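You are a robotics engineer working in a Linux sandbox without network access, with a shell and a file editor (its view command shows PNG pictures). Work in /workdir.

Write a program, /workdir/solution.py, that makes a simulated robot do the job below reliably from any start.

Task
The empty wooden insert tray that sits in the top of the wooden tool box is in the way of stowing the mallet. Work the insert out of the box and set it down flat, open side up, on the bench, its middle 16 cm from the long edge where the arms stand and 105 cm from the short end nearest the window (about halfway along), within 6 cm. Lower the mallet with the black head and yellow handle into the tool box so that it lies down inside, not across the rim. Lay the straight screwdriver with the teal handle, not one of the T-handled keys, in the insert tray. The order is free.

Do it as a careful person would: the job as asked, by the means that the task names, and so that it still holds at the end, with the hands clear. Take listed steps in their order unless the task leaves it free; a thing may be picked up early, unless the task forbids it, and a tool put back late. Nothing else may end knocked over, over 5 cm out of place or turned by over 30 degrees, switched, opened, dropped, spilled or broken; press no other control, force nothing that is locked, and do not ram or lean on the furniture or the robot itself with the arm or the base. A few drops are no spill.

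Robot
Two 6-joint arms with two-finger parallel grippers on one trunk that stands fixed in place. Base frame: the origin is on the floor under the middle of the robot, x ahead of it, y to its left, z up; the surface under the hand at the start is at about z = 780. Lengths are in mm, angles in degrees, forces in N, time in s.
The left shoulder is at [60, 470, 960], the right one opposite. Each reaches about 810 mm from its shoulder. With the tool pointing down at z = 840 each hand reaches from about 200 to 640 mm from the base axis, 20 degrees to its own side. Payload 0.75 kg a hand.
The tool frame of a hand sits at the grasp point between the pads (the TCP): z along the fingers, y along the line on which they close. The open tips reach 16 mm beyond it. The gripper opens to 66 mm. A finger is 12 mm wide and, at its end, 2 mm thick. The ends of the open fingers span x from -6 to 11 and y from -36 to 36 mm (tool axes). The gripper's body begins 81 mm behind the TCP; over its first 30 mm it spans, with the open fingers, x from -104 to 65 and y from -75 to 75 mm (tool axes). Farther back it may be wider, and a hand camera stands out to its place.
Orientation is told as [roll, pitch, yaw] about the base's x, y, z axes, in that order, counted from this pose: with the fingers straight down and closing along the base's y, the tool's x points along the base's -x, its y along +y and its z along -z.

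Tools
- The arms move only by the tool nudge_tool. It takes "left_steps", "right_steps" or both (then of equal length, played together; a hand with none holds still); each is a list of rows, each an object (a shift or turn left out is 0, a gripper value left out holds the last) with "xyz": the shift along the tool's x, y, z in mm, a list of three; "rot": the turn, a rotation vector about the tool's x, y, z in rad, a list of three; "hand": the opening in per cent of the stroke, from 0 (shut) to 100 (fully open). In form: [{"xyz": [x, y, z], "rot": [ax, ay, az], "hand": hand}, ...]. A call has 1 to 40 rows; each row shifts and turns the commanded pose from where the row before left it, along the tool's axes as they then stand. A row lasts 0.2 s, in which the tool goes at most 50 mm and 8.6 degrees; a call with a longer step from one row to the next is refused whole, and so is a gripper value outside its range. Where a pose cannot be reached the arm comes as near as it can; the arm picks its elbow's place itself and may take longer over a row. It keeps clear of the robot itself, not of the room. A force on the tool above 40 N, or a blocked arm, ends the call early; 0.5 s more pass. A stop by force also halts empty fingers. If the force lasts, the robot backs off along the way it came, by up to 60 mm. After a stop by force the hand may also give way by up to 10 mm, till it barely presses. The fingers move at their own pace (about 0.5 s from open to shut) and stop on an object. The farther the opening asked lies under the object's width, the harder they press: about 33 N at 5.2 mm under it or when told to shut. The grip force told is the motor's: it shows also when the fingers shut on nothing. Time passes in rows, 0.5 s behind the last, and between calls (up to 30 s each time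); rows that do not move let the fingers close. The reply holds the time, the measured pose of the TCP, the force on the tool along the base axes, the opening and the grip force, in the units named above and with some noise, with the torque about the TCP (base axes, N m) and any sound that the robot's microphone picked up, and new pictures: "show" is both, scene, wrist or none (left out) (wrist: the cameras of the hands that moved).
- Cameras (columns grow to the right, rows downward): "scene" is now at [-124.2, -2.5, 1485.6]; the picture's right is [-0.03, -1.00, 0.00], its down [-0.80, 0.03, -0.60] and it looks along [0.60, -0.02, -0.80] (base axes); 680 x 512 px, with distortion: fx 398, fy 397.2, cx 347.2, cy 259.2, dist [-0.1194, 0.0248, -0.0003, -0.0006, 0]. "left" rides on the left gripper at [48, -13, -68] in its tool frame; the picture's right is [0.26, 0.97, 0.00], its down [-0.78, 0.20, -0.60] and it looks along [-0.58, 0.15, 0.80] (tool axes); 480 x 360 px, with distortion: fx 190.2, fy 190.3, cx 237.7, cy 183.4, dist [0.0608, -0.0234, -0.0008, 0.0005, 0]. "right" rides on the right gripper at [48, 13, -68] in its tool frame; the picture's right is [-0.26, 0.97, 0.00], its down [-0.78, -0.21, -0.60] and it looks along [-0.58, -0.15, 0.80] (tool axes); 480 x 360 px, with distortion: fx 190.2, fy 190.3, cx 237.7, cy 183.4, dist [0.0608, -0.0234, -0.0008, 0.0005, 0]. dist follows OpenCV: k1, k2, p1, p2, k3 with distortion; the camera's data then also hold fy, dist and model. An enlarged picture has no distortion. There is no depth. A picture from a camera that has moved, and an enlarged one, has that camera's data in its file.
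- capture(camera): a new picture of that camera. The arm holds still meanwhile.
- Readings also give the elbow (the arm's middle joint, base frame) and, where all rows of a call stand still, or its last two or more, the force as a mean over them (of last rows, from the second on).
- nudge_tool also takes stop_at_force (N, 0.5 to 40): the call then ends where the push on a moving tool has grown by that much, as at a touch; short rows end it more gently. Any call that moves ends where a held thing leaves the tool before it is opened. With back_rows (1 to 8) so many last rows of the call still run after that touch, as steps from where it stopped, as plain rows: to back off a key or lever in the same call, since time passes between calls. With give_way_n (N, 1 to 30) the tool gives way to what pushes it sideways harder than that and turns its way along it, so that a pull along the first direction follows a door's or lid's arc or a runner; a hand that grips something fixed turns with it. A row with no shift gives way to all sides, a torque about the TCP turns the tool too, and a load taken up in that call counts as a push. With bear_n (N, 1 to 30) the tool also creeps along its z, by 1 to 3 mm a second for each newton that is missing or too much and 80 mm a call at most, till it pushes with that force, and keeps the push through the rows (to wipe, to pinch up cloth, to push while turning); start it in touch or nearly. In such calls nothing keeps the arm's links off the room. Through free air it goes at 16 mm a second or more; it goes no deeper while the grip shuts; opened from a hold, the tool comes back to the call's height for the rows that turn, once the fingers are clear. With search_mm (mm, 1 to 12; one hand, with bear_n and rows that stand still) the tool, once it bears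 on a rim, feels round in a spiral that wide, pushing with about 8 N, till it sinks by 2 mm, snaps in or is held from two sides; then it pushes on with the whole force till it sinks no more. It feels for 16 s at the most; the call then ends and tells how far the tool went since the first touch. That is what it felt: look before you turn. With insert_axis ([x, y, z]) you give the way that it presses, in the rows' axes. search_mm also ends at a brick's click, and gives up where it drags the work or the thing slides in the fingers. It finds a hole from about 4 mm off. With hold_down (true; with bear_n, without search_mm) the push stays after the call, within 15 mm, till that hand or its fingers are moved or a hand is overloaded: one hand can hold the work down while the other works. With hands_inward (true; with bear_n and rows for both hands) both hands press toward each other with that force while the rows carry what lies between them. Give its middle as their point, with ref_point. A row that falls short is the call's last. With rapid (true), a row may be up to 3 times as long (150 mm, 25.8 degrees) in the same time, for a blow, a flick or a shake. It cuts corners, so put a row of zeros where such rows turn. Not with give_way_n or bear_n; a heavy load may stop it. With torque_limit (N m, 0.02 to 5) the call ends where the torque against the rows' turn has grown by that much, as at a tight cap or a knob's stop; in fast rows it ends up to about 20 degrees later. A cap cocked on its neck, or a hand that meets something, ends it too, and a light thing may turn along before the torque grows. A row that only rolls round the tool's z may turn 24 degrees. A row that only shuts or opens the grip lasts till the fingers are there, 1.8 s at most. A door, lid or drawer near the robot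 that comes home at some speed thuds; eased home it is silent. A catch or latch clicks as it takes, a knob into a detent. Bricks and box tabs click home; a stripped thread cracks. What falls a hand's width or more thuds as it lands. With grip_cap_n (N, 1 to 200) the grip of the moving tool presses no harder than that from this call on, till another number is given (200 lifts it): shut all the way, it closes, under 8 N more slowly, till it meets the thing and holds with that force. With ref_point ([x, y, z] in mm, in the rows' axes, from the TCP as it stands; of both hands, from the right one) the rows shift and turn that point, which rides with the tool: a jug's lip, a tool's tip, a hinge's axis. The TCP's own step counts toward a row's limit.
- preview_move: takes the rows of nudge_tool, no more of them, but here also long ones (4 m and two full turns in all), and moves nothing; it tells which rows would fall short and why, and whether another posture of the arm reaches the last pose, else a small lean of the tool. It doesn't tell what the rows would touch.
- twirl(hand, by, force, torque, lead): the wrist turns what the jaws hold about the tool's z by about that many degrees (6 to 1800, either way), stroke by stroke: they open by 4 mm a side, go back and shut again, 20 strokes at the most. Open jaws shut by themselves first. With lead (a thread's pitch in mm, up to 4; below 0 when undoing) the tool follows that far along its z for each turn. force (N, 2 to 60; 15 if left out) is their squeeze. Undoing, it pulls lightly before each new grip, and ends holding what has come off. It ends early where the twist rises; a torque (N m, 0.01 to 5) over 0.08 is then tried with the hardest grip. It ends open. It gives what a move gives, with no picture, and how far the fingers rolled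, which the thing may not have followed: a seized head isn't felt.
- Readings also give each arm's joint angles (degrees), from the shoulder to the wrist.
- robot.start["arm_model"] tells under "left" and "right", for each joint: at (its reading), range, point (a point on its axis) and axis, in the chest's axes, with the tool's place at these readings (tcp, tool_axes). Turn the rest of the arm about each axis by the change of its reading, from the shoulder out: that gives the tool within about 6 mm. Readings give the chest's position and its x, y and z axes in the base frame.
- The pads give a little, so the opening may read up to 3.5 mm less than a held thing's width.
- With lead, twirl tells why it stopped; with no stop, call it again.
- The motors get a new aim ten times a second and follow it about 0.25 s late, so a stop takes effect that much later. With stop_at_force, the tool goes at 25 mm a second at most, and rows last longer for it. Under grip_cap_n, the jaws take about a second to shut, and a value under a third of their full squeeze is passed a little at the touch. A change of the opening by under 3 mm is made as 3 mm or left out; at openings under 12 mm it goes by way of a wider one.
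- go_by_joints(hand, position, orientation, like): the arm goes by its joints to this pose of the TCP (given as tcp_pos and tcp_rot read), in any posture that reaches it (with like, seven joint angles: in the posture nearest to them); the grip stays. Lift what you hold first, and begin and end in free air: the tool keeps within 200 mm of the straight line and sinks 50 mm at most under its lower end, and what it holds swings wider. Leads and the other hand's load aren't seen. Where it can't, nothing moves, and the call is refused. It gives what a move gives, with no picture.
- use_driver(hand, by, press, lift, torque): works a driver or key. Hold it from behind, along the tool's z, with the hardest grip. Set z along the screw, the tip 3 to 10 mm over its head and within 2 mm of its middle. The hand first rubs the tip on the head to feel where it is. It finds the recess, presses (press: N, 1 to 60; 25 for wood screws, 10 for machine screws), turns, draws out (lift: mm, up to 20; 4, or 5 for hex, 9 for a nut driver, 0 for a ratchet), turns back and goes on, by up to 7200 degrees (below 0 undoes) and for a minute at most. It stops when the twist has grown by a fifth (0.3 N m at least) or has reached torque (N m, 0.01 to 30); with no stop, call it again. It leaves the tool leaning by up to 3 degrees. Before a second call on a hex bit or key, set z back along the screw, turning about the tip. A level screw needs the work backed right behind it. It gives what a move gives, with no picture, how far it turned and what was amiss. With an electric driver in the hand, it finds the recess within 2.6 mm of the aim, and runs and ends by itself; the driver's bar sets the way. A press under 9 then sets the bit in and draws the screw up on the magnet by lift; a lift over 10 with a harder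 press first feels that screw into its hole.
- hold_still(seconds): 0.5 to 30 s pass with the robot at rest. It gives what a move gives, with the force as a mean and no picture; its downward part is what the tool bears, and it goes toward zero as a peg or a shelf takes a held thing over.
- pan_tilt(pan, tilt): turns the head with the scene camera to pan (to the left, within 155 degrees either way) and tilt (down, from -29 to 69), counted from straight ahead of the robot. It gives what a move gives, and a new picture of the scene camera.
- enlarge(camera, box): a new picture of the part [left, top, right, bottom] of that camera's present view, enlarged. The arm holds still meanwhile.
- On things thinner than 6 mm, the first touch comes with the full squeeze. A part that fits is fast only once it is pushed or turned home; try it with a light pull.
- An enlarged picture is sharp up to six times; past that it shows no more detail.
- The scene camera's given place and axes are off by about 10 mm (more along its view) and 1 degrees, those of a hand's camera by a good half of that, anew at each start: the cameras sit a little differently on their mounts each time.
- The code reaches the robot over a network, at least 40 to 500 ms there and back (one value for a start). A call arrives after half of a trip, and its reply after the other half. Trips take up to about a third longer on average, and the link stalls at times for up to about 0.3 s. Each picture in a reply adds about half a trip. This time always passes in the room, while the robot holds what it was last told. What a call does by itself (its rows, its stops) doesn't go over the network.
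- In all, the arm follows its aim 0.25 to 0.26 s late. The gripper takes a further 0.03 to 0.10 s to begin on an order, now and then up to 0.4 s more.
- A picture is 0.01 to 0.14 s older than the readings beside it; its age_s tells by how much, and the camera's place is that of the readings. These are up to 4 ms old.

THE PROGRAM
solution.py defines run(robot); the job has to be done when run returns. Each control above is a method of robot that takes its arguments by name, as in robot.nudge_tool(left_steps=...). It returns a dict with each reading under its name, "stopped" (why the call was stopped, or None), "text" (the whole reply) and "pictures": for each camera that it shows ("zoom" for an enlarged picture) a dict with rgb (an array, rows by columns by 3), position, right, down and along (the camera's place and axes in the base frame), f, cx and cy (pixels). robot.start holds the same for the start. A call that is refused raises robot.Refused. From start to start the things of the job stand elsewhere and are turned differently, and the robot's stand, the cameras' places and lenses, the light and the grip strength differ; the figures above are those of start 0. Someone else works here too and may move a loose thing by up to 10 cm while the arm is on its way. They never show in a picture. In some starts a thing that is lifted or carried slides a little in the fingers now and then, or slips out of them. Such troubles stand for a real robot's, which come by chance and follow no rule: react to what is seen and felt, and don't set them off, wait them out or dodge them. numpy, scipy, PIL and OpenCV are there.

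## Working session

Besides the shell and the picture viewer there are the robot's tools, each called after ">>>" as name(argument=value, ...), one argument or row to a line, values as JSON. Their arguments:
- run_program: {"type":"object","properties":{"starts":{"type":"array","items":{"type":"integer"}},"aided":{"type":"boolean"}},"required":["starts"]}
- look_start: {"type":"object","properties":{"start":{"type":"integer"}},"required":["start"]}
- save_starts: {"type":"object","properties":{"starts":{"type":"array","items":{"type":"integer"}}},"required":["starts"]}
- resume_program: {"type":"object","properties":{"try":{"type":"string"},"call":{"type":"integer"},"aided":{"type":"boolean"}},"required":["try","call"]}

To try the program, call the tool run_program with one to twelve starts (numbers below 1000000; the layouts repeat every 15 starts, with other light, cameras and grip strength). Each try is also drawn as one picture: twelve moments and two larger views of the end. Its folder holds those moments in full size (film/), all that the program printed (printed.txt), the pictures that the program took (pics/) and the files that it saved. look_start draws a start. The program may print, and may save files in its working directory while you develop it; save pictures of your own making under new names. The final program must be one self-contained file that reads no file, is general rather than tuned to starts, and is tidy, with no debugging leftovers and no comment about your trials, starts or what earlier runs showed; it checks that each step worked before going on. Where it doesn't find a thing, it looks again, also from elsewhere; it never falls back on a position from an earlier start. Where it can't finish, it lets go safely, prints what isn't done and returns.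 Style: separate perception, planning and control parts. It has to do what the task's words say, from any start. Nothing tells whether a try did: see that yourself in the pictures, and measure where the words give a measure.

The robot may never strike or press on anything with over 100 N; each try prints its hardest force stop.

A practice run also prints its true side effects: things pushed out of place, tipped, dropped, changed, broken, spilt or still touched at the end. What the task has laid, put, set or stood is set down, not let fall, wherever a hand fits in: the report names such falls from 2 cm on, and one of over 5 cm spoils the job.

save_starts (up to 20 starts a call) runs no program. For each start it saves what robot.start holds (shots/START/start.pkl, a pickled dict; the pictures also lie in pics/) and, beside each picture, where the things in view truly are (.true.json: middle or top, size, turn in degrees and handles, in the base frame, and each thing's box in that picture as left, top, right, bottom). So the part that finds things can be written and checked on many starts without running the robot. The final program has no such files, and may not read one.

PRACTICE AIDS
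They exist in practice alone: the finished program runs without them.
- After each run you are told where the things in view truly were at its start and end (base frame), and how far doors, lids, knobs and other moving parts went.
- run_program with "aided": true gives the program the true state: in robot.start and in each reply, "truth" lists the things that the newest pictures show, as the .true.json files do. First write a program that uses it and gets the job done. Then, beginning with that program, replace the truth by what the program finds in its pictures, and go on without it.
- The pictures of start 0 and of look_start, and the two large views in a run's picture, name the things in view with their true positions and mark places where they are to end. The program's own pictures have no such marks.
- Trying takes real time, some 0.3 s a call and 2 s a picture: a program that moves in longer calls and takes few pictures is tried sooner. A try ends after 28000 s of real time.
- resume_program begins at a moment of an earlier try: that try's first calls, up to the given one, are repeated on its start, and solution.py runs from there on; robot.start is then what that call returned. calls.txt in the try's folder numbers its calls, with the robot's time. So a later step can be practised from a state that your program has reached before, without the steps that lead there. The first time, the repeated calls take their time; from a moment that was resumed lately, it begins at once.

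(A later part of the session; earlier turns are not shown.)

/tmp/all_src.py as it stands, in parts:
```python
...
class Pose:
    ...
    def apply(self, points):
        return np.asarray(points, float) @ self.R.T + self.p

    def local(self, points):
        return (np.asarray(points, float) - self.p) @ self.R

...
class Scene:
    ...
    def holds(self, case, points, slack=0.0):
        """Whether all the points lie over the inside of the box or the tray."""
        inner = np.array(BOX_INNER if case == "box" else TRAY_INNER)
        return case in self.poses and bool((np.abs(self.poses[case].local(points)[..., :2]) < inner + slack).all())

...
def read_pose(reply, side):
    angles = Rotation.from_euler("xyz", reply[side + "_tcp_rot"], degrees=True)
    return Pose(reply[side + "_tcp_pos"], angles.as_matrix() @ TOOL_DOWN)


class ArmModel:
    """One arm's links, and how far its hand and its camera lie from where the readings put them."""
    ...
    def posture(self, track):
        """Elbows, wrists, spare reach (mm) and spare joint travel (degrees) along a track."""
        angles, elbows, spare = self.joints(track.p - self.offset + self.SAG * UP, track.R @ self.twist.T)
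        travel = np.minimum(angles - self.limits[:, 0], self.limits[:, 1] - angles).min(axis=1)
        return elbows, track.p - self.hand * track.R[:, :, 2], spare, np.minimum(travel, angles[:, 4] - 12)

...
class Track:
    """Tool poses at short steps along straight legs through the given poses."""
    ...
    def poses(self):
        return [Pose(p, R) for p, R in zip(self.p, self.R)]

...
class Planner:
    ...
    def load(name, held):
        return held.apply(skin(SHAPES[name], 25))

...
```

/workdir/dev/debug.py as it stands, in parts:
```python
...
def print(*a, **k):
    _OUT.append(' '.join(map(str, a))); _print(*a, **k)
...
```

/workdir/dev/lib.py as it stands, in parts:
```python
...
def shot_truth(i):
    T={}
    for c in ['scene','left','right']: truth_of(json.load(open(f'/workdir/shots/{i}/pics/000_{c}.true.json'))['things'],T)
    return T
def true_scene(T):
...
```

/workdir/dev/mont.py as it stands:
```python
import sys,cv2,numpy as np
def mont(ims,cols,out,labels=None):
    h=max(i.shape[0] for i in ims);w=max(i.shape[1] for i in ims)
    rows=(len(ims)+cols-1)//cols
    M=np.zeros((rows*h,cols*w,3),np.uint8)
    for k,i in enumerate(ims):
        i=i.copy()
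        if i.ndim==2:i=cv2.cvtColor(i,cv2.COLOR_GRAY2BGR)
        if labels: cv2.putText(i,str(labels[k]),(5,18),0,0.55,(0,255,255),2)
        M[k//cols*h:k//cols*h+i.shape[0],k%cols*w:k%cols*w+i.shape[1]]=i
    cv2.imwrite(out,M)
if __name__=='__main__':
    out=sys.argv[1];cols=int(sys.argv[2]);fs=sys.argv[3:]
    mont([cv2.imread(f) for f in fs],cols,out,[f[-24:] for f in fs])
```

```bash
cd /workdir && cut -c1-210 runs/018_start46/dbg.txt
```

```text
[1] move1 l [ 300. 520. 1149.9] x180 t0>-180 off [ 0.2 0. -1. ] 0.9 lead [2.3 0.5 1.9] F [-11. -3. -12.] w 65.9
[6] move1 r [ 300. -520. 1149.9] x180 t0>-180 off [-1.5 -0.6 -1.9] 0.7 lead [ 4.3 -0. 2. ] F [ -9. 3. -10.] w 65.9
[11] hand l [ 3.6 3.2 -0.8] [-3.8 -1.7 0.3]
[11] hand r [ 0.2 -4. 3.2] [1.5 0.7 1.1]
[11] hand l [ 1.6 3. -0.8] [-3.9 -1.8 0.3]
[11] hand r [-1.6 -3.1 3. ] [1.7 0.6 1. ]
[11] calibrate True [ -7.4 -8.1 -17.9 -1. 0.2 0. ]
[12] bench [230.4, -721.7, 780.0] [0.0, 0.0, -0.5] goal [399. 326.9 780. ] (5s)
[13] locate box True [387.1 -21.2 780. ] -0.8 ERR [-2.9 -1.2 0. ] -0.8 truetilt 0
[13] locate tray True [387.9 67.5 928. ] -0.9 ERR [-2.1 -1.5 -0. ] -0.9 truetilt 0
[14] locate mallet True [ 599.7 -364.4 808.4] 39.5 ERRmid [-10.8 -6.5 -0.7] -0.5 truetilt 0
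[15] locate screwdriver True [585.1 238.5 789. ] 90.4 ERR [-3.7 -8. 0. ] -0.6 truetilt 0
[15] pick r tray_pulls 0.13 [385.1 -27.5 953.2] x179 t30>179
[17] move1 r [ 357.6 -27. 1000.9] x179 t30>179 off [ 2.6 3.7 -0.7] 1.2 lead [-0.4 1.2 -4.5] F [ -7. -19. -5.] w 65.9
[18] hand r [-0.8 -5.6 1.7] [1.6 0.3 0.8]
[18] locate tray True [387.7 67.7 928. ] -0.9 ERR [-2.3 -1.3 -0. ] -0.9 truetilt 0
[21] move1 r [367. -27. 984.4] x179 t30>179 off [0.7 1. 1.9] 0.4 lead [ 1.4 -0.4 3.6] F [ -7. -12. -5.] w 40.0
[23] feel 1.6 r [385. -27.2 953.2] x179 t30>179 off [-1.7 -1.4 1. ] 0.3 lead [ 2.3 -1.8 -9.7] F [-2. 0. 6.] w 40.0
[24] touch [384.3 -28.2 954.2] F [-1. 3. 11.]
[25] jaws 0 -> 5.8 F [-0. 1. 9.] grip 32.9 dz 0.7
[27] feel 2.1 r [383.9 -87.5 953.2] x179 t30>-180 off [-0.7 2.1 0.4] 0.5 lead [ 3.6 -6.4 6.9] F [ 7. 19. 4.] w 5.8
[29] move1 r [ 355.3 -85.9 1001. ] x180 t30>-179 off [ 2.7 -1.3 -5.1] 0.6 lead [ 1.8 1.6 18.6] F [ 2. 0. -9.] w 26.6
[30] move2 r [ 300. -520. 1149.9] x180 t0>-180 off [-1. -0.7 1. ] 1.2 lead [4.5 0.3 7.7] F [ -9. 2. -11.] w 26.6
[31] locate tray True [386.7 12. 928. ] -0.7 ERR [-2.3 -1. -0. ] -0.7 truetilt 0
[32] locate mallet True [ 598.3 -363.8 809.6] 39.5 ERRmid [-12.1 -5.9 0.6] -0.5 truetilt 0
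[33] locate screwdriver True [584.6 238.4 789. ] 90.4 ERR [-4.2 -8.1 0. ] -0.6 truetilt 0
[33] pick l tray_picks 0.31 [389.6 106.9 952.3] x179 t10>179
[35] move1 l [ 380. 107. 1006.5] x179 t10>179 off [-1. -2.6 0.8] 1.3 lead [ 0.5 -1.9 -5.2] F [-13. 17. -7.] w 65.9
[36] hand l [ 1. 2.4 -0.6] [-3.8 -1.4 2.1]
[36] locate tray True [386.8 12. 928. ] -0.6 ERR [-2.2 -1. -0. ] -0.6 truetilt 0
[39] move1 l [383.4 107.1 987.8] x179 t10>179 off [ 1.6 -0.5 -0.1] 0.3 lead [ 0.1 0.5 16.5] F [ -1. 1. -10.] w 40.0
[43] feel 1.3 l [389.6 107. 952.3] x179 t10>179 off [0.1 0.4 1.3] 0.4 lead [ 0.7 -0.3 -9.2] F [-6. 6. 6.] w 39.7
[44] touch [392.1 104.6 953.4] F [-1. 2. 9.]
[45] jaws 0 -> 5.8 F [-8. 10. 4.] grip 33.2 dz -1.7
[47] move1 l [ 389.6 107. 1010.3] x179 t10>179 off [-0.1 -0.5 -1. ] 0.6 lead [ 0.2 -2.8 26.9] F [ 2. -1. -11.] w 5.8
[48] held tray [-3.2 0. -1.7 0.8 1. 0.4] tilt 1.6 ERR [-3. -0.5 1.5] -0.5 truetilt 1
[49] move3 l [405.1 422.2 864.8] x179 t11>175 off [-7.1 -0.6 9.7] 1.5 lead [ 1.7 -0.7 -1.2] F [2. 0. 5.] w 5.8
[50] held tray [ 0.6 -0.5 -3.3 0. 2.4 -1.9] tilt 3.0 ERR [ 5. 1.1 -5.8] -0.3 truetilt 3
[51] move1 l [400.2 422.8 868.1] x-179 t13>177 off [ 0.9 0.2 -0.5] 0.3 lead [ 1.9 -0.8 2.1] F [6. 0. 3.] w 5.8
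[53] feel -4.3 l [400.2 422.8 808.1] x-179 t13>177 off [-1. -2.9 -4.3] 0.4 lead [ 0.4 1.9 -2.6] F [ 3. -0. 13.] w 5.8
[55] move1 l [400.2 422.8 868.1] x-179 t13>177 off [ 1.2 0.6 -4. ] 0.4 lead [ 8.3 -0.1 14.4] F [ -2. -1. -10.] w 26.6
[56] hand l [ 1. 6.1 -0.5] [-2.8 -1.2 3.1]
[56] locate tray True [391.6 327.4 780. ] -0.9 ERR [0.6 7.4 0. ] 0.1 truetilt 0
[57] move1 l [ 300. 520. 1149.9] x180 t0>-180 off [4.3 3.8 1.7] 0.8 lead [ 1.8 -3.1 6.3] F [ -8. -3. -12.] w 26.6
[58] locate tray True [391.4 318.2 780. ] -1.7 ERR [ 0.4 -1.8 0. ] -0.7 truetilt 0
[59] locate mallet True [ 598.3 -363.8 809.6] 39.5 ERRmid [-12.2 -5.9 0.6] -0.5 truetilt 0
[60] locate screwdriver True [584.2 238.4 789. ] 90.2 ERR [-4.6 -8.1 0. ] -0.8 truetilt 0
[60] pick r mallet_picks 0.57 [ 643.8 -326.3 799.4] x-140 t15>-140 (5s)
[60] pick r far_mallet_picks 0.63 [ 640.8 -328.8 797.3] x40 t25>-140
[62] move2 r [ 616.3 -349. 865.3] x40 t25>-140 off [-3.4 4. -3.6] 1.7 lead [ 5.8 -0.3 2.8] F [-17. -2. 2.] w 65.6
[63] byhand mallet True [-0.8 -5.6 -1.2] [-0.6 -3.1 -0.2] [ 610.1 -365.7 809. ] 39.2 ERRmid [-0. -8.2 -0. ] -0.8 truetilt 0
[66] move1 r [ 640.9 -340.5 829.3] x39 t25>-141 off [ 2.3 -0.7 0.2] 0.4 lead [ 4.7 -1.8 2.8] F [-21. -2. 3.] w 61.4
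[70] feel 4.4 r [ 652.7 -330.8 796.7] x39 t25>-141 off [3.9 1.2 6.3] 1.2 lead [-12.5 -3.8 -23.4] F [28. 2. 15.] w 61.4
[71] touch [ 655.4 -330.4 803.4] F [25. 4. 10.]
[72] jaws 0 -> 20.8 F [20. 4. 12.] grip 33.8 dz -7.9
[74] move1 r [ 652.7 -330.8 836.7] x39 t25>-141 off [-0.6 -1.7 -3.7] 0.7 lead [12.1 -1. 39.4] F [ 4. -0. -13.] w 20.8
[76] held mallet [58.3 0.7 -4.2] d [0.3 1.1 0.9] hand [-6.4 -2.2 -4.2 -0.3 4.2 0.5] tilt 0.6 ERRmid [-5.6 -8.9 -4.8] -0.4 truetilt 3
Going on with the mallet: the right arm has no clear way.
[78] held mallet [57.9 0.8 -4.3] d [-0.1 -1. 0.1] hand [-0.4 -2.7 -2.2 -0.1 0.4 0.3] tilt 2.0 ERRmid [-7.2 -7.6 -2.8] -0.6 truetilt 5
Going on with the mallet: the right arm has no clear way.
[80] held mallet [57.6 0.8 -4.3] d [-0. -1. 0.] hand [-0.6 -1. -1.2 -0.1 0.4 0.3] tilt 3.9 ERRmid [-8.1 -7.3 -2.1] -0.8 truetilt 7
Going on with the mallet: the right arm has no clear way.
[82] held mallet [57.3 0.9 -4.4] d [ 0. -0.9 0.1] hand [ 1.6 -5.1 -4.2 1. 2. -1.8] tilt 7.0 ERRmid [-13.4 -0.8 5. ] 1.4 truetilt 9
Going on with the mallet: the right arm has no clear way.
[84] held mallet [57.1 0.9 -4.3] d [ 0. -0.9 0.1] hand [ 0.2 -2.1 -2. -0. 0.3 0. ] tilt 8.2 ERRmid [-15.4 0.1 7.1] 1.4 truetilt 10
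[85] STOP row 3 (right hand): passed its limit at 40 N (the readings are from after the
Going on with the mallet: the right arm stopped: stopped in row 3 (right hand): the force on the tool passed its limit at 40 N (the readings are from after the stop); the commanded pose is now the measured one.
[87] held mallet [57.1 0.9 -4.1] d [ 0.1 -0.7 0. ] hand [ 0.4 -1.5 -2. -0.1 -0.2 0.3] tilt 4.7 ERRmid [-17.7 0.6 7.8] 1.1 truetilt 6
[88] move3 r [ 485.4 -348.6 847. ] x178 t22>-3 off [2.8 1.1 1.2] 0.8 lead [-2.7 -1.5 -6.7] F [-19. -5. -2.] w 20.5
[90] held mallet [57.3 0.7 -3.2] d [ 0. -0.6 -0.1] hand [-0.7 -0.4 -5.7 -0.7 -0.2 1.5] tilt 3.0 ERRmid [-20.9 -0. 5.2] -0.1 truetilt 3
[93] move1 r [ 485.2 -348.4 847.8] x178 t21>-3 off [3. 0.9 0.6] 0.7 lead [ 2. 1.6 19.3] F [ 0. -1. -15.] w 20.5
[95] STOP row 4 (right hand): changed l
[98] STOP row 7 (right hand): changed l
[100] feel 7.0 r [ 485.2 -348.4 802.8] x178 t21>-3 off [0.4 0.8 7. ] 0.1 lead [ -9.5 -3.1 -23.6] F [-18. -4. 14.] w 20.5
[102] move1 r [ 485.2 -348.4 847.8] x178 t21>-3 off [ 1.2 0.4 -12.3] 0.5 lead [-1.1 -1.2 6. ] F [-0. -0. -8.] w 44.5
[103] byhand mallet True [-17.1 -2.6 2.2] [-1.1 0.8 0.7] [ 544.9 -347.9 809. ] 178.1 ERRmid [-18.3 0.3 -0. ] -0.9 truetilt 0
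[104] move2 r [ 300. -520. 1149.9] x180 t0>-180 off [-2.8 -0.2 0.5] 1.0 lead [-3.6 -2. 1.2] F [ 3. 0. -8.] w 44.5
[105] locate tray True [391.4 318.1 780. ] -1.8 ERR [ 0.4 -1.9 0. ] -0.8 truetilt 0
[106] locate mallet True [ 551.8 -351.4 809.6] 178.3 ERRmid [-11.5 -3.5 0.6] -0.7 truetilt 0
[107] locate screwdriver True [584.5 238.5 789. ] 90.5 ERR [-4.2 -8. 0. ] -0.5 truetilt 0
[107] pick r mallet_picks 0.10 [ 495.6 -349.7 797.8] x-2 t5>178 (2s)
[109] move2 r [ 489.1 -349.5 872.5] x-2 t5>178 off [ 1.8 -0.8 5.2] 1.2 lead [ -2.3 -0.8 -16.3] F [-15. -4. 2.] w 65.6
[110] byhand mallet True [-17.1 -2.6 0.7] [ 0.5 -0.9 0.7] [ 546.4 -346.5 809. ] 178.8 ERRmid [-16.9 0.2 -0. ] -0.2 truetilt 0
[112] move1 r [ 487.1 -345.3 833.1] x-1 t5>179 off [-0.2 -1.2 -1. ] 0.6 lead [-10.5 -2.2 -18.5] F [2. 0. 6.] w 61.4
[114] STOP row 6 (right hand): changed l
[116] feel 6.1 r [ 490.2 -345.3 797.2] x-1 t5>179 off [1.1 1. 6.2] 0.6 lead [ -4.5 -1.2 -25. ] F [-12. -4. 4.] w 61.4
[117] touch [ 493.7 -343.5 797.5] F [-12. -5. 16.]
[118] jaws 0 -> 18.6 F [-8. 2. 11.] grip 33.1 dz 0.4
[120] move1 r [ 490.2 -345.3 837.2] x-1 t5>179 off [ 0.7 -2.7 -0.3] 0.3 lead [4.8 2.8 7.8] F [ -0. -0. -16.] w 18.6
[122] held mallet [52.3 0.1 -7.4] d [ 0.9 -0.3 0.1] hand [ 1.9 3.2 -0.5 0. 0.3 -0.8] tilt 3.2 ERRmid [-15.6 -5.1 -1.9] 0.4 truetilt 1
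[123] move3 r [ 385.6 -100. 1022.9] x-91 t18>-94 off [-6.2 -1.6 -1. ] 1.6 lead [ 5.1 2. -12.5] F [2. 1. 2.] w 18.6
[125] held mallet [52.3 0.3 -7.5] d [ 0.3 -0.1 0. ] hand [-1.1 -8.7 -3.2 0. 0.4 -0.7] tilt 18.2 ERRmid [-8.8 0.7 5.4] 1.1 truetilt 20
[127] move1 r [ 385.7 -99.9 1022.9] x-91 t18>-95 off [-0.5 0.6 -3.3] 0.5 lead [ 3.5 -1.8 11.9] F [17. 19. 0.] w 18.6
[129] STOP row 27 (right hand): changed
[132] feel 2.1 r [385.7 -99.8 853.8] x-91 t1>158 off [3.1 0.2 2.1] 0.5 lead [ 2.6 3.9 -11.7] F [ -8. -11. -1.] w 18.6
[133] move1 r [385.7 -99.8 853.8] x-91 t1>158 off [ 0.6 0.7 -0.6] 0.3 lead [ -1.1 -0.3 -15.1] F [2. 1. 1.] w 18.6
[135] STOP row 9 (right hand): changed l
[137] feel 3.7 r [385.7 -99.8 808.8] x-91 t5>102 off [1.7 0. 3.7] 0.1 lead [ -2.4 2.9 -18.8] F [-11. -16. 2.] w 18.6
[139] move1 r [ 385.7 -99.9 1022.9] x-91 t18>-95 off [-13.6 7.2 -6.1] 0.9 lead [11.3 -4.2 4.1] F [ 1. 2. -9.] w 45.4
[140] hand r [-6. -5.9 2. ] [-0.2 1. 0.8]
[140] byhand mallet True [-6. -5.9 2. ] [-0.2 1. 0.8] [ 387.4 -151.6 824. ] 87.1 ERRmid [-5. -1.3 4.9] -0.9 truetilt 3
[141] move1 r [ 300. -520. 1149.9] x180 t0>-180 off [-3.2 -1. 10.3] 1.5 lead [ 16.3 -4.4 -17.3] F [ -8. 2. -11.] w 45.4
[142] locate tray True [391.4 318. 780. ] -1.8 ERR [ 0.4 -2. 0. ] -0.8 truetilt 0
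[143] locate mallet False [ 387.2 -151.7 823.9] 87.0 ERRmid [-5. -1.3 4.9] -1.0 truetilt 3
[144] locate mallet True [ 383.8 -151.6 823.9] 87.9 ERRmid [-10.5 -1.2 4.9] -0.1 truetilt 3
[145] locate screwdriver True [584.3 238.4 789. ] 90.4 ERR [-4.4 -8.1 0. ] -0.6 truetilt 0
[145] pick l driver_picks 0.21 [584.2 252. 800. ] x-108 t22>101
[147] move2 l [579.9 274.3 855.6] x-108 t22>101 off [-5.4 -3.8 -4.1] 1.3 lead [ 4.9 -1.9 -0.3] F [-20. 6. 2.] w 65.6
[148] locate screwdriver True [592.5 251.7 789. ] 89.9 ERR [3.7 5.2 0. ] -1.1 truetilt 0
[150] move1 l [590. 278.7 833.4] x-109 t22>100 off [-2.5 -1.9 -1.3] 0.5 lead [5. 0.7 1. ] F [-21. 5. 3.] w 35.5
[152] STOP row 6 (left hand): changed li
[154] feel 4.0 l [592.5 265.3 800. ] x-109 t22>100 off [-0.5 1.3 3.8] 0.3 lead [ 3.9 -3.8 -7.2] F [-16. 5. 3.] w 35.5
[155] touch [592.5 266.4 803.5] F [-13. 5. 10.]
[156] jaws 0 -> 16.0 F [-21. 7. 8.] grip 33.2 dz -4.0
[157] move1 l [592.5 265.3 840. ] x-109 t22>100 off [ -1.6 0.3 -11.5] 0.8 lead [10. -4.8 26.3] F [ -4. 1. -10.] w 16.0
[158] locate tray True [390.8 317.9 780. ] -2.3 ERR [-0.2 -2.1 0. ] -1.3 truetilt 0
[159] held screwdriver [13.4 2.2 12.3] d [-0. -0.3 0.3] hand [ 0. -0. 0. 0. -0. 0.] tilt 0.6 ERR [ 2.9 7.7 -2.3] -1.5 truetilt 4
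[160] move2 l [368.3 300.1 857.3] x-141 t23>68 off [0.2 0.7 9.5] 0.4 lead [ 2.6 -3.7 4.7] F [16. -4. -4.] w 15.7
[161] hand l [-2.7 3.4 0.4] [-3.6 -0.1 3.6]
[161] locate tray True [390.8 318. 780. ] -2.0 ERR [-0.2 -2. 0. ] -1.0 truetilt 0
[162] held screwdriver [13.1 2. 11.8] d [0. 0.4 0. ] hand [-0.7 -1.4 3.2 0.2 3.4 -0.4] tilt 4.6 ERR [ 0.7 -0.5 0.7] -1.3 truetilt 5
[164] move1 l [368.2 299.8 856.8] x-141 t22>68 off [-0.3 0. -0.9] 0.5 lead [ 1.5 -1.2 -7.4] F [2. 0. 6.] w 16.0
[166] STOP row 10 (left hand): changed l
[166] feel 0.0 l [368.2 299.8 806.8] x-141 t22>68 off [ 1.3 -1.2 0. ] 1.0 lead [ 0. -1.2 -6.8] F [5. 0. 1.] w 16.0
[168] move1 l [368.2 299.8 856.8] x-141 t22>68 off [ 4. 0.4 -0.7] 0.7 lead [ 5. -3.4 3.7] F [ -2. 0. -10.] w 37.8
[169] hand l [-0.7 -2.1 -1.7] [-3.6 0.1 3.7]
[169] locate screwdriver True [361. 283.1 795. ] 42.9 ERR [ 2.6 -3.3 0. ] -1.1 truetilt 0
[170] move2 l [ 300. 520. 1149.9] x180 t0>-180 off [ 2.9 2.8 -0.6] 0.8 lead [-3.1 -5.2 2. ] F [ 1. -1. -8.] w 37.8
[171] locate tray True [388.3 321.2 780. ] -1.9 ERR [ 0.3 -1.8 0. ] -0.9 truetilt 0
[172] locate mallet False [ 383.7 -149.6 823.1] 87.9 ERRmid [-10.6 -1.8 4. ] -0.1 truetilt 3
[173] locate mallet False [ 383.7 -149.6 823.1] 87.9 ERRmid [-10.6 -1.8 4. ] -0.1 truetilt 3
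[174] locate screwdriver True [355.1 283.6 795. ] 42.7 ERR [-3.4 -2.9 0. ] -1.3 truetilt 0
Done.
```

```bash
cd /workdir && cat > dev/t37.py <<'E'
from lib import *
for i in range(15):
    T=shot_truth(i);s=true_scene(T);m=s.poses['mallet'];b=s.poses['box']
    print(i,'bench',s.bench.p[:2],'box',b.p[:2],'head',m.p[:2],round(m.yaw),'end',m.apply((290,0,0))[:2],'inbench',s.bench.local(m.apply((130,0,0)))[:2], {k[:14]:np.round(s.bench.local(np.array(t['centre'],float))[:2]).tolist() for k,t in T.items() if 'centre' in t and t['centre'][1]<0 and t['centre'][2]<830 and not s.holds('box',np.array(t['centre'])) and 'mallet' not in k})
E
python dev/t37.py; python - <<'E'
import sys;sys.path.insert(0,'/workdir/dev')
import cv2,numpy as np
ims=[cv2.imread(f'/workdir/shots/{i}/pics/000_scene.png') for i in (8,1,5,3)]
cv2.imwrite('/tmp/m.png',np.vstack([np.hstack(ims[:2]),np.hstack(ims[2:])]))
E
```

```text
0 bench [ 190. -720.] box [340. -20.] head [ 602.6 -320.4] -160 end [ 330.5 -419.4] inbench [290.6 355.2] {}
1 bench [ 240. -720.] box [390. -20.] head [ 611.  -358.9] 40 end [ 832.9 -172.7] inbench [470.5 444.6] {}
2 bench [ 240. -670.] box [390.  30.] head [ 728.4 -305.6] 178 end [ 439.  -295.4] inbench [358.7 369. ] {}
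3 bench [ 190. -720.] box [340. -20.] head [ 430.7 -307.8] 3 end [ 719.9 -292.7] inbench [370.3 419. ] {}
4 bench [ 290. -670.] box [440.  30.] head [ 547.4 -283.9] -12 end [ 830.6 -344.1] inbench [384.3 359.1] {}
5 bench [ 190. -720.] box [333. -24.] head [ 702.6 -414.1] 168 end [ 419.4 -353.9] inbench [385.7 332.9] {}
6 bench [ 240. -720.] box [390. -20.] head [ 642.1 -308.2] -165 end [ 362.3 -383.2] inbench [276.7 378.2] {}
7 bench [ 290. -720.] box [440. -20.] head [ 439.7 -316.8] 3 end [ 728.9 -301.7] inbench [279.3 410. ] {}
8 bench [ 240. -670.] box [390.  30.] head [ 576.5 -138.9] 7 end [ 863.9 -103.6] inbench [465.3 546.9] {}
9 bench [ 240. -720.] box [390. -20.] head [ 489.5 -342.7] 10 end [ 774.7 -292.4] inbench [377.3 399.9] {}
10 bench [ 240. -720.] box [390. -20.] head [ 457.9 -290.7] -18 end [ 733.3 -380.2] inbench [341.4 389.2] {}
11 bench [ 290. -670.] box [440.  30.] head [ 476.8 -360.1] 4 end [ 765.7 -339.9] inbench [316.3 319. ] {}
12 bench [ 190. -770.] box [325.  -46.8] head [ 549.6 -346.4] -2 end [ 839.  -356.6] inbench [489.3 419. ] {}
13 bench [ 190. -720.] box [340. -20.] head [ 720.6 -391.6] 166 end [ 439.6 -321.5] inbench [404.7 359.8] {}
14 bench [ 190. -720.] box [340. -20.] head [ 682.3 -323.8] 177 end [ 393.1 -308.7] inbench [362.7 403. ] {}
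```

View /tmp/m.png

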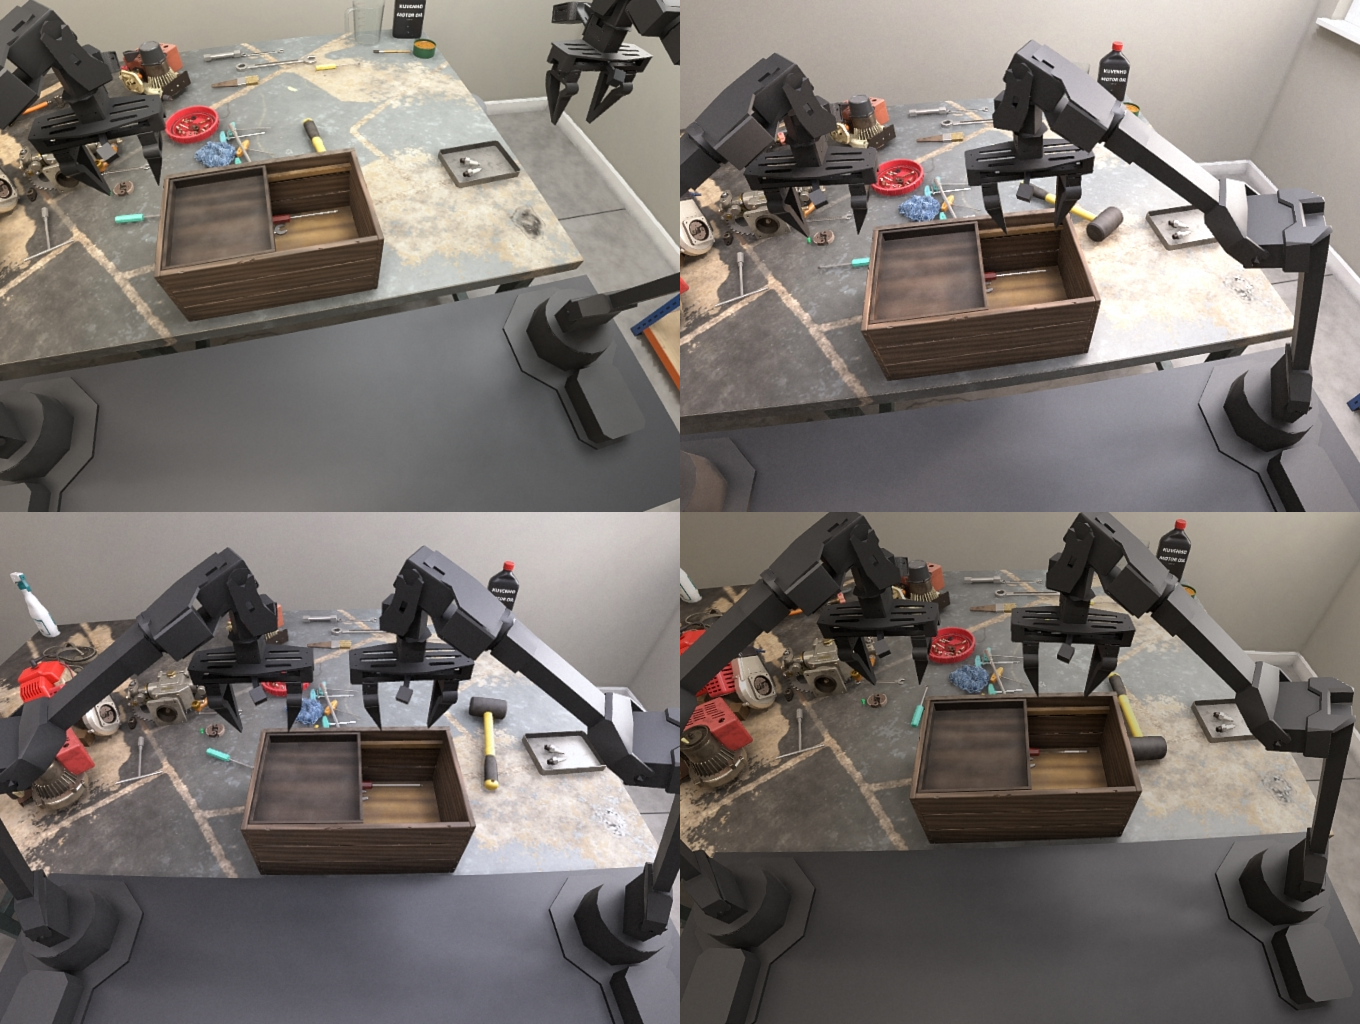

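```bash
cd /workdir && time python dev/t36.py; time python dev/t8.py 2>&1 | grep -i "mall" | cut -c1-170
```

```text
ease along flip pitch roll skew up spare travel palm-wall fore-wall palm-mallet palm-bench
[0.37, 54.0, 180.0, 20.0, 35.0, 0.0, 8.0, 47.39, 16.08, 22.04, 64.98, 7.23, 49.42]
[0.36, 54.0, 180.0, 20.0, 30.0, 0.0, 8.0, 41.86, 15.54, 16.67, 53.21, 8.1, 57.22]
[0.34, 54.0, 180.0, 15.0, 35.0, 0.0, 8.0, 30.64, 12.0, 31.59, 72.58, 10.48, 52.68]
[0.58, 54.0, 180.0, 25.0, 45.0, 0.0, 8.0, 73.06, 18.99, 19.93, 80.65, 7.5, 29.66]
[0.58, 54.0, 180.0, 20.0, 50.0, 0.0, 8.0, 60.26, 15.6, 31.71, 100.0, 9.06, 24.39]
[0.57, 54.0, 180.0, 15.0, 50.0, 0.0, 8.0, 42.9, 11.92, 38.68, 100.0, 12.68, 26.95]
[0.47, 54.0, 180.0, 10.0, 35.0, -15.0, 8.0, 38.78, 14.6, 22.84, 60.63, 12.61, 55.39]
[0.39, 54.0, 180.0, 30.0, 25.0, 15.0, 8.0, 51.69, 17.24, 14.28, 48.73, 7.22, 48.55]
[0.38, 54.0, 0.0, -25.0, -35.0, 15.0, 8.0, 43.09, 10.52, 16.4, 79.18, 25.64, 42.85]
[0.82, 54.0, 0.0, -30.0, -50.0, 15.0, 8.0, 61.25, 14.62, 27.68, 100.0, 28.44, 15.45]
[0.81, 54.0, 0.0, -35.0, -50.0, 15.0, 8.0, 78.0, 17.22, 20.21, 100.0, 23.9, 11.32]
[0.76, 54.0, 180.0, 35.0, 50.0, 15.0, 8.0, 73.02, 16.53, 28.47, 100.0, 9.77, 14.27]
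[0.78, 54.0, 0.0, -40.0, -35.0, 30.0, 8.0, 61.37, 15.84, 23.73, 94.34, 21.26, 17.05]
[0.65, 70.0, 0.0, -40.0, -30.0, 30.0, 8.0, 48.91, 13.7, 29.77, 85.76, 15.18, 17.78]
[0.62, 70.0, 0.0, -40.0, -35.0, 30.0, 8.0, 46.37, 12.46, 35.44, 97.95, 19.38, 17.05]
[0.78, 54.0, 0.0, -40.0, -40.0, 30.0, 8.0, 58.68, 14.51, 30.61, 100.0, 24.23, 16.25]
[0.78, 54.0, 0.0, -40.0, -35.0, 30.0, 8.0, 61.37, 15.84, 23.73, 94.34, 21.26, 17.05]
[0.75, 54.0, 180.0, 45.0, 45.0, 30.0, 8.0, 67.15, 14.75, 36.02, 100.0, 10.45, 12.44]
0 mall 0.20 pe 1.00 le 0.96 [ 557.4 -336.8  799.1] xyaw -160 tilt 20 to -160 [171, 157, 152] -> [ 340.  -102.4  809.1] xyaw 90 tilt 20 to 90 [77, 85] c0.08 [3, 4, 2] 6
1 mallet direct 0.69 [42, 35, 31]
1 mall 0.73 pe 0.99 le 0.95 [ 651.5 -326.1  802.6] xyaw 45 tilt 25 to -175 [100, 78, 74] -> [ 497.9 -344.1  802.6] xyaw -175 tilt 25 to -35 [87, 92] c0.53 [3, 4, 3] 10
1 mall 0.08 pe 1.00 le 1.00 [ 493.1 -345.   797. ] xyaw -0 tilt 0 to -180 [138, 152, 146] -> [390.  -93.6 807. ] xyaw -90 tilt 0 to 90 [92, 102] c0.08 [3, 4, 2] 4
2 mallet direct 1.62 [48, 32, 29]
2 mall 0.51 pe 1.00 le 1.00 [ 675.6 -306.   809.5] xyaw 160 tilt 45 to -137 [128, 89, 87] -> [ 497.2 -297.3  809.5] xyaw 162 tilt 45 to -135 [245, 245] c0.25 [3, 2, 3] 3
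2 mall 0.11 pe 1.00 le 0.99 [ 492.3 -295.   797.7] xyaw -0 tilt 5 to -0 [102, 121, 115] -> [390.  -42.8 807.7] xyaw -90 tilt 5 to -90 [74, 76] c0.08 [3, 4, 2] 5
3 mall 0.55 pe 0.45 le 1.00 [ 487.5 -304.9  797. ] xyaw -177 tilt 0 to -180 [131, 145, 139] -> [340.  -93.6 807. ] xyaw -90 tilt 0 to 90 [79, 133] c0.00 [2, 4, 2] 5
4 mallet direct 0.56 [81, 76, 71]
4 mall 0.33 pe 1.00 le 1.00 [ 599.4 -294.9  797.2] xyaw -12 tilt 15 to 168 [86, 81, 76] -> [ 533.2 -295.   797.2] xyaw 0 tilt 15 to -180 [141, 147] c0.27 [3, 2, 3] 2
4 mall 0.40 pe 1.00 le 0.72 [ 538.4 -295.   798.3] xyaw 180 tilt 10 to 180 [126, 126, 121] -> [440.  -42.1 808.3] xyaw -90 tilt 10 to -90 [54, 56] c0.08 [3, 4, 2] 6
5 mall 0.21 pe 0.95 le 1.00 [ 650. -403.  797.] xyaw -12 tilt 20 to 168 [89, 75, 70] -> [ 333.  -100.7  807. ] xyaw -90 tilt 20 to 90 [79, 87] c0.08 [3, 4, 2] 4
6 mall 0.49 pe 1.00 le 0.71 [ 595.6 -320.7  799.1] xyaw -165 tilt 20 to -165 [131, 116, 112] -> [ 390.  -102.4  809.1] xyaw 90 tilt 20 to 90 [70, 57] c0.12 [3, 4, 2] 7
7 mall 0.39 pe 0.74 le 0.97 [ 498.6 -313.7  798.8] xyaw -177 tilt 15 to -177 [191, 187, 181] -> [440.  -91.5 808.8] xyaw -90 tilt 15 to -90 [72, 102] c0.04 [2, 4, 2] 6
8 mallet direct inf None
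8 mallet NONE
8 mallet NONE
9 mall 0.04 pe 1.00 le 1.00 [ 547.  -332.5  798.3] xyaw -170 tilt 10 to -170 [132, 132, 126] -> [390.  -92.1 808.3] xyaw -90 tilt 10 to -90 [74, 126] c0.00 [3, 4, 2] 4
10 mallet direct 0.69 [92, 110, 104]
10 mall 0.35 pe 1.00 le 1.00 [ 512.3 -307.4  802.6] xyaw 162 tilt 15 to -108 [149, 152, 146] -> [ 486.9 -344.1  802.6] xyaw 180 tilt 15 to -90 [163, 170] c0.29 [2, 2, 3] 
10 mall 0.04 pe 1.00 le 1.00 [ 488.4 -345.   798.3] xyaw 180 tilt 10 to 180 [187, 190, 184] -> [390.  -92.1 808.3] xyaw -90 tilt 10 to -90 [74, 126] c0.00 [3, 4, 2] 5
11 mall 0.40 pe 1.00 le 0.72 [ 535.  -356.   798.3] xyaw -176 tilt 10 to -176 [148, 149, 143] -> [440.  -42.1 808.3] xyaw -90 tilt 10 to -90 [53, 56] c0.08 [3, 4, 2] 6
12 mall 0.09 pe 0.95 le 1.00 [ 607.9 -348.5  798.3] xyaw 178 tilt 10 to 178 [77, 76, 71] -> [ 322.5 -118.9  808.3] xyaw -92 tilt 10 to -92 [132, 191] c0.00 [3, 4, 2] 6
13 mall 0.47 pe 0.83 le 0.92 [ 669.4 -378.8  796.7] xyaw -14 tilt 25 to 166 [86, 66, 62] -> [340.  -97.7 806.7] xyaw -90 tilt 25 to 90 [83, 68] c0.12 [3, 4, 2] 4
14 mall 0.19 pe 1.00 le 0.97 [ 628.6 -321.   797. ] xyaw -3 tilt 20 to 177 [95, 81, 77] -> [340.  -96.7 807. ] xyaw -90 tilt 20 to 90 [72, 81] c0.08 [3, 4, 2] 3
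real	0m36.349s
user	0m35.946s
sys	0m0.111s

real	4m6.423s
user	4m2.456s
sys	0m0.718s
```

```bash
cd /workdir && cat > /tmp/q.py <<'E'
import sys;sys.path.insert(0,'/workdir/dev')
from lib import *
for r in ['014_start5','015_start45','015_start47','015_start49','015_start50','018_start46']:
    L=pickle.load(open(f'runs/{r}/log.pkl','rb'));M=ArmModel(L['start'],'right')
    print(r)
    for i,(c,k,rep) in enumerate(L['log']):
        if 'right_steps' in k and 14<rep['right_gripper_width']<29 and rep['right_grasp_force']>10 and any('xyz' in s for s in k['right_steps']) and read_pose(rep,'right').p[0]>520:
            p=read_pose(rep,'right');d=np.sum([s['xyz'] for s in k['right_steps']],axis=0)
            print('  ',i+1,p.p,'spare',int(M.posture(Track([p]))[2][0]),'F',np.round(rep['right_force']),len(k['right_steps']),'first',p.R@k['right_steps'][0]['xyz'],np.degrees(p.R@k['right_steps'][0]['rot']),(rep['stopped'] or '')[:20])
E
python /tmp/q.py
```

```text
014_start5
015_start45
   71 [ 536.4 -342.5  832.2] spare 152 F [  2.   1. -15.] 3 first [ 2.   0.3 17.6] [ 0.2 -0.7  0. ] 
   72 [ 540.3 -341.9  849.3] spare 152 F [ 16.   4. -12.] 1 first [ 0.8 -0.2 13.2] [ 0.3 -1.2 -0.1] 
   83 [ 539.9 -342.5  866.9] spare 159 F [-9. -3. -0.] 34 first [12.8 -1.5 12.9] [ 0.2 -0.8 -0.8] 
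   84 [ 550.  -343.   866.9] spare 155 F [-15.  -6.  -0.] 1 first [10.5  0.1  1.6] [-1.1 -2.   0.4] 
   86 [ 539.8 -346.4  860.4] spare 161 F [ 18.   9. -11.] 2 first [-7.4 -3.8 11.3] [ 4.8  0.8 -1.4] 
   87 [ 540.4 -345.9  868.8] spare 161 F [ 15.   6. -11.] 1 first [1.4 1.1 9.1] [ 0.9 -0.8  0.1] 
   88 [ 538.4 -347.1  865.9] spare 164 F [-3. -1. -1.] 5 first [-0.9 -0.3 -4.8] [-0.2  0.4  0. ] 
   89 [ 543.6 -346.6  817.1] spare 173 F [-2. -2. -2.] 13 first [ 0.1  0.2 -4.9] [-0. -0.  0.] stopped in row 13 (r
   90 [ 545.1 -342.6  818.1] spare 169 F [-14.  -7.  -0.] 2 first [4.6 3.1 0.9] [ 0.1 -0.   0.3] 
   91 [ 544.  -342.6  816.8] spare 170 F [12.  4.  6.] 4 first [-3.  -1.3 -3.5] [-0.2  0.5 -0.1] 
   114 [ 520.2 -356.5  835.7] spare 168 F [  2.   0. -15.] 3 first [ 2.1 -0.6 17.2] [ 0.1 -0.7  0.1] 
   115 [ 523.9 -358.3  848.6] spare 167 F [  6.   1. -14.] 1 first [ 6.   0.5 13.7] [ 0.5 -1.9 -0.5] 
015_start47
015_start49
   67 [ 612.  -298.8  829.6] spare 75 F [ -2.  -0. -14.] 3 first [ 2.7  0.9 20.7] [ 0.3 -0.9 -0. ] 
   68 [ 617.4 -297.8  844.8] spare 71 F [  6.   1. -12.] 1 first [ 4.4  2.9 14.6] [ 0.3 -1.3  0. ] 
015_start50
   73 [ 684.3 -404.6  808.4] spare 66 F [ 15.   2. -21.] 3 first [ 3.8  0.3 21.8] [ 0.1 -1.1 -0. ] 
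   74 [ 686.8 -405.1  814.9] spare 63 F [-4. -1. -3.] 2 first [ 4.6  0.7 16.2] [ 0.1 -1.4  0. ] stopped in row 2 (ri
   75 [ 681.5 -405.3  811.1] spare 67 F [-7. -2. -2.] 2 first [ 2.2  1.  22.1] [ 0.3 -1.9  0.2] stopped in row 2 (ri
   76 [ 687.6 -404.6  819.6] spare 64 F [  1.   0. -15.] 3 first [ 4.7  1.  15.6] [ 0.2 -1.6  0.1] 
   77 [ 687.  -403.7  819.8] spare 64 F [-4.  0. -0.] 2 first [-1.5  0.3  6.3] [ 0.  -0.3  0.1] stopped in row 2 (ri
   78 [ 684.5 -404.1  819. ] spare 66 F [ 29.   6. -13.] 2 first [ 1.9  0.3 19.7] [ 0.3 -1.6  0.2] 
   79 [ 690.7 -402.9  827.7] spare 63 F [ 13.   2. -20.] 2 first [ 6.2  1.1 14.3] [ 0.2 -1.7  0.1] 
   80 [ 688.2 -402.9  825.5] spare 63 F [-19.  -4.  -2.] 1 first [-4.4 -0.8  6.7] [-0.  -0.1 -0.3] stopped in row 1 (ri
   81 [ 686.4 -403.2  824.7] spare 66 F [ 30.   5. -11.] 1 first [ 2.6 -0.2 24.7] [ 0.4 -2.3 -0.1] 
   82 [ 692.4 -403.1  833.4] spare 63 F [  4.  -0. -17.] 2 first [ 5.1  0.5 11.9] [ 0.1 -1.4 -0.1] 
   84 [ 686.6 -404.4  830.1] spare 65 F [-0. -1. -0.] 39 first [-8.3 -1.1  8. ] [-0.2  1.1 -0.5] stopped in row 3 (ri
   86 [ 670.8 -406.2  831.3] spare 70 F [-14.  -2.   1.] 38 first [-2.7 -0.3 23.7] [ 0.1 -0.6 -0.5] stopped in row 4 (ri
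   88 [ 656.9 -408.2  834.6] spare 73 F [ 3.  1. -0.] 38 first [-2.8 -0.3 23.2] [ 0.1 -0.5 -0.5] stopped in row 5 (ri
018_start46
   73 [ 644.3 -328.3  818.1] spare 74 F [  8.   2. -14.] 4 first [ 6.3 -0.1 21.7] [ 0.3 -1.6 -0.1] 
   74 [ 652.9 -326.9  840.9] spare 71 F [  4.  -0. -13.] 2 first [ 4.7  1.3 13.4] [ 0.4 -1.6 -0.1] 
   85 [ 631.2 -332.1  832.8] spare 84 F [-16.  -3.  -3.] 37 first [-14.6  -3.7  10.5] [-0.1  1.1  1.1] stopped in row 3 (ri
```

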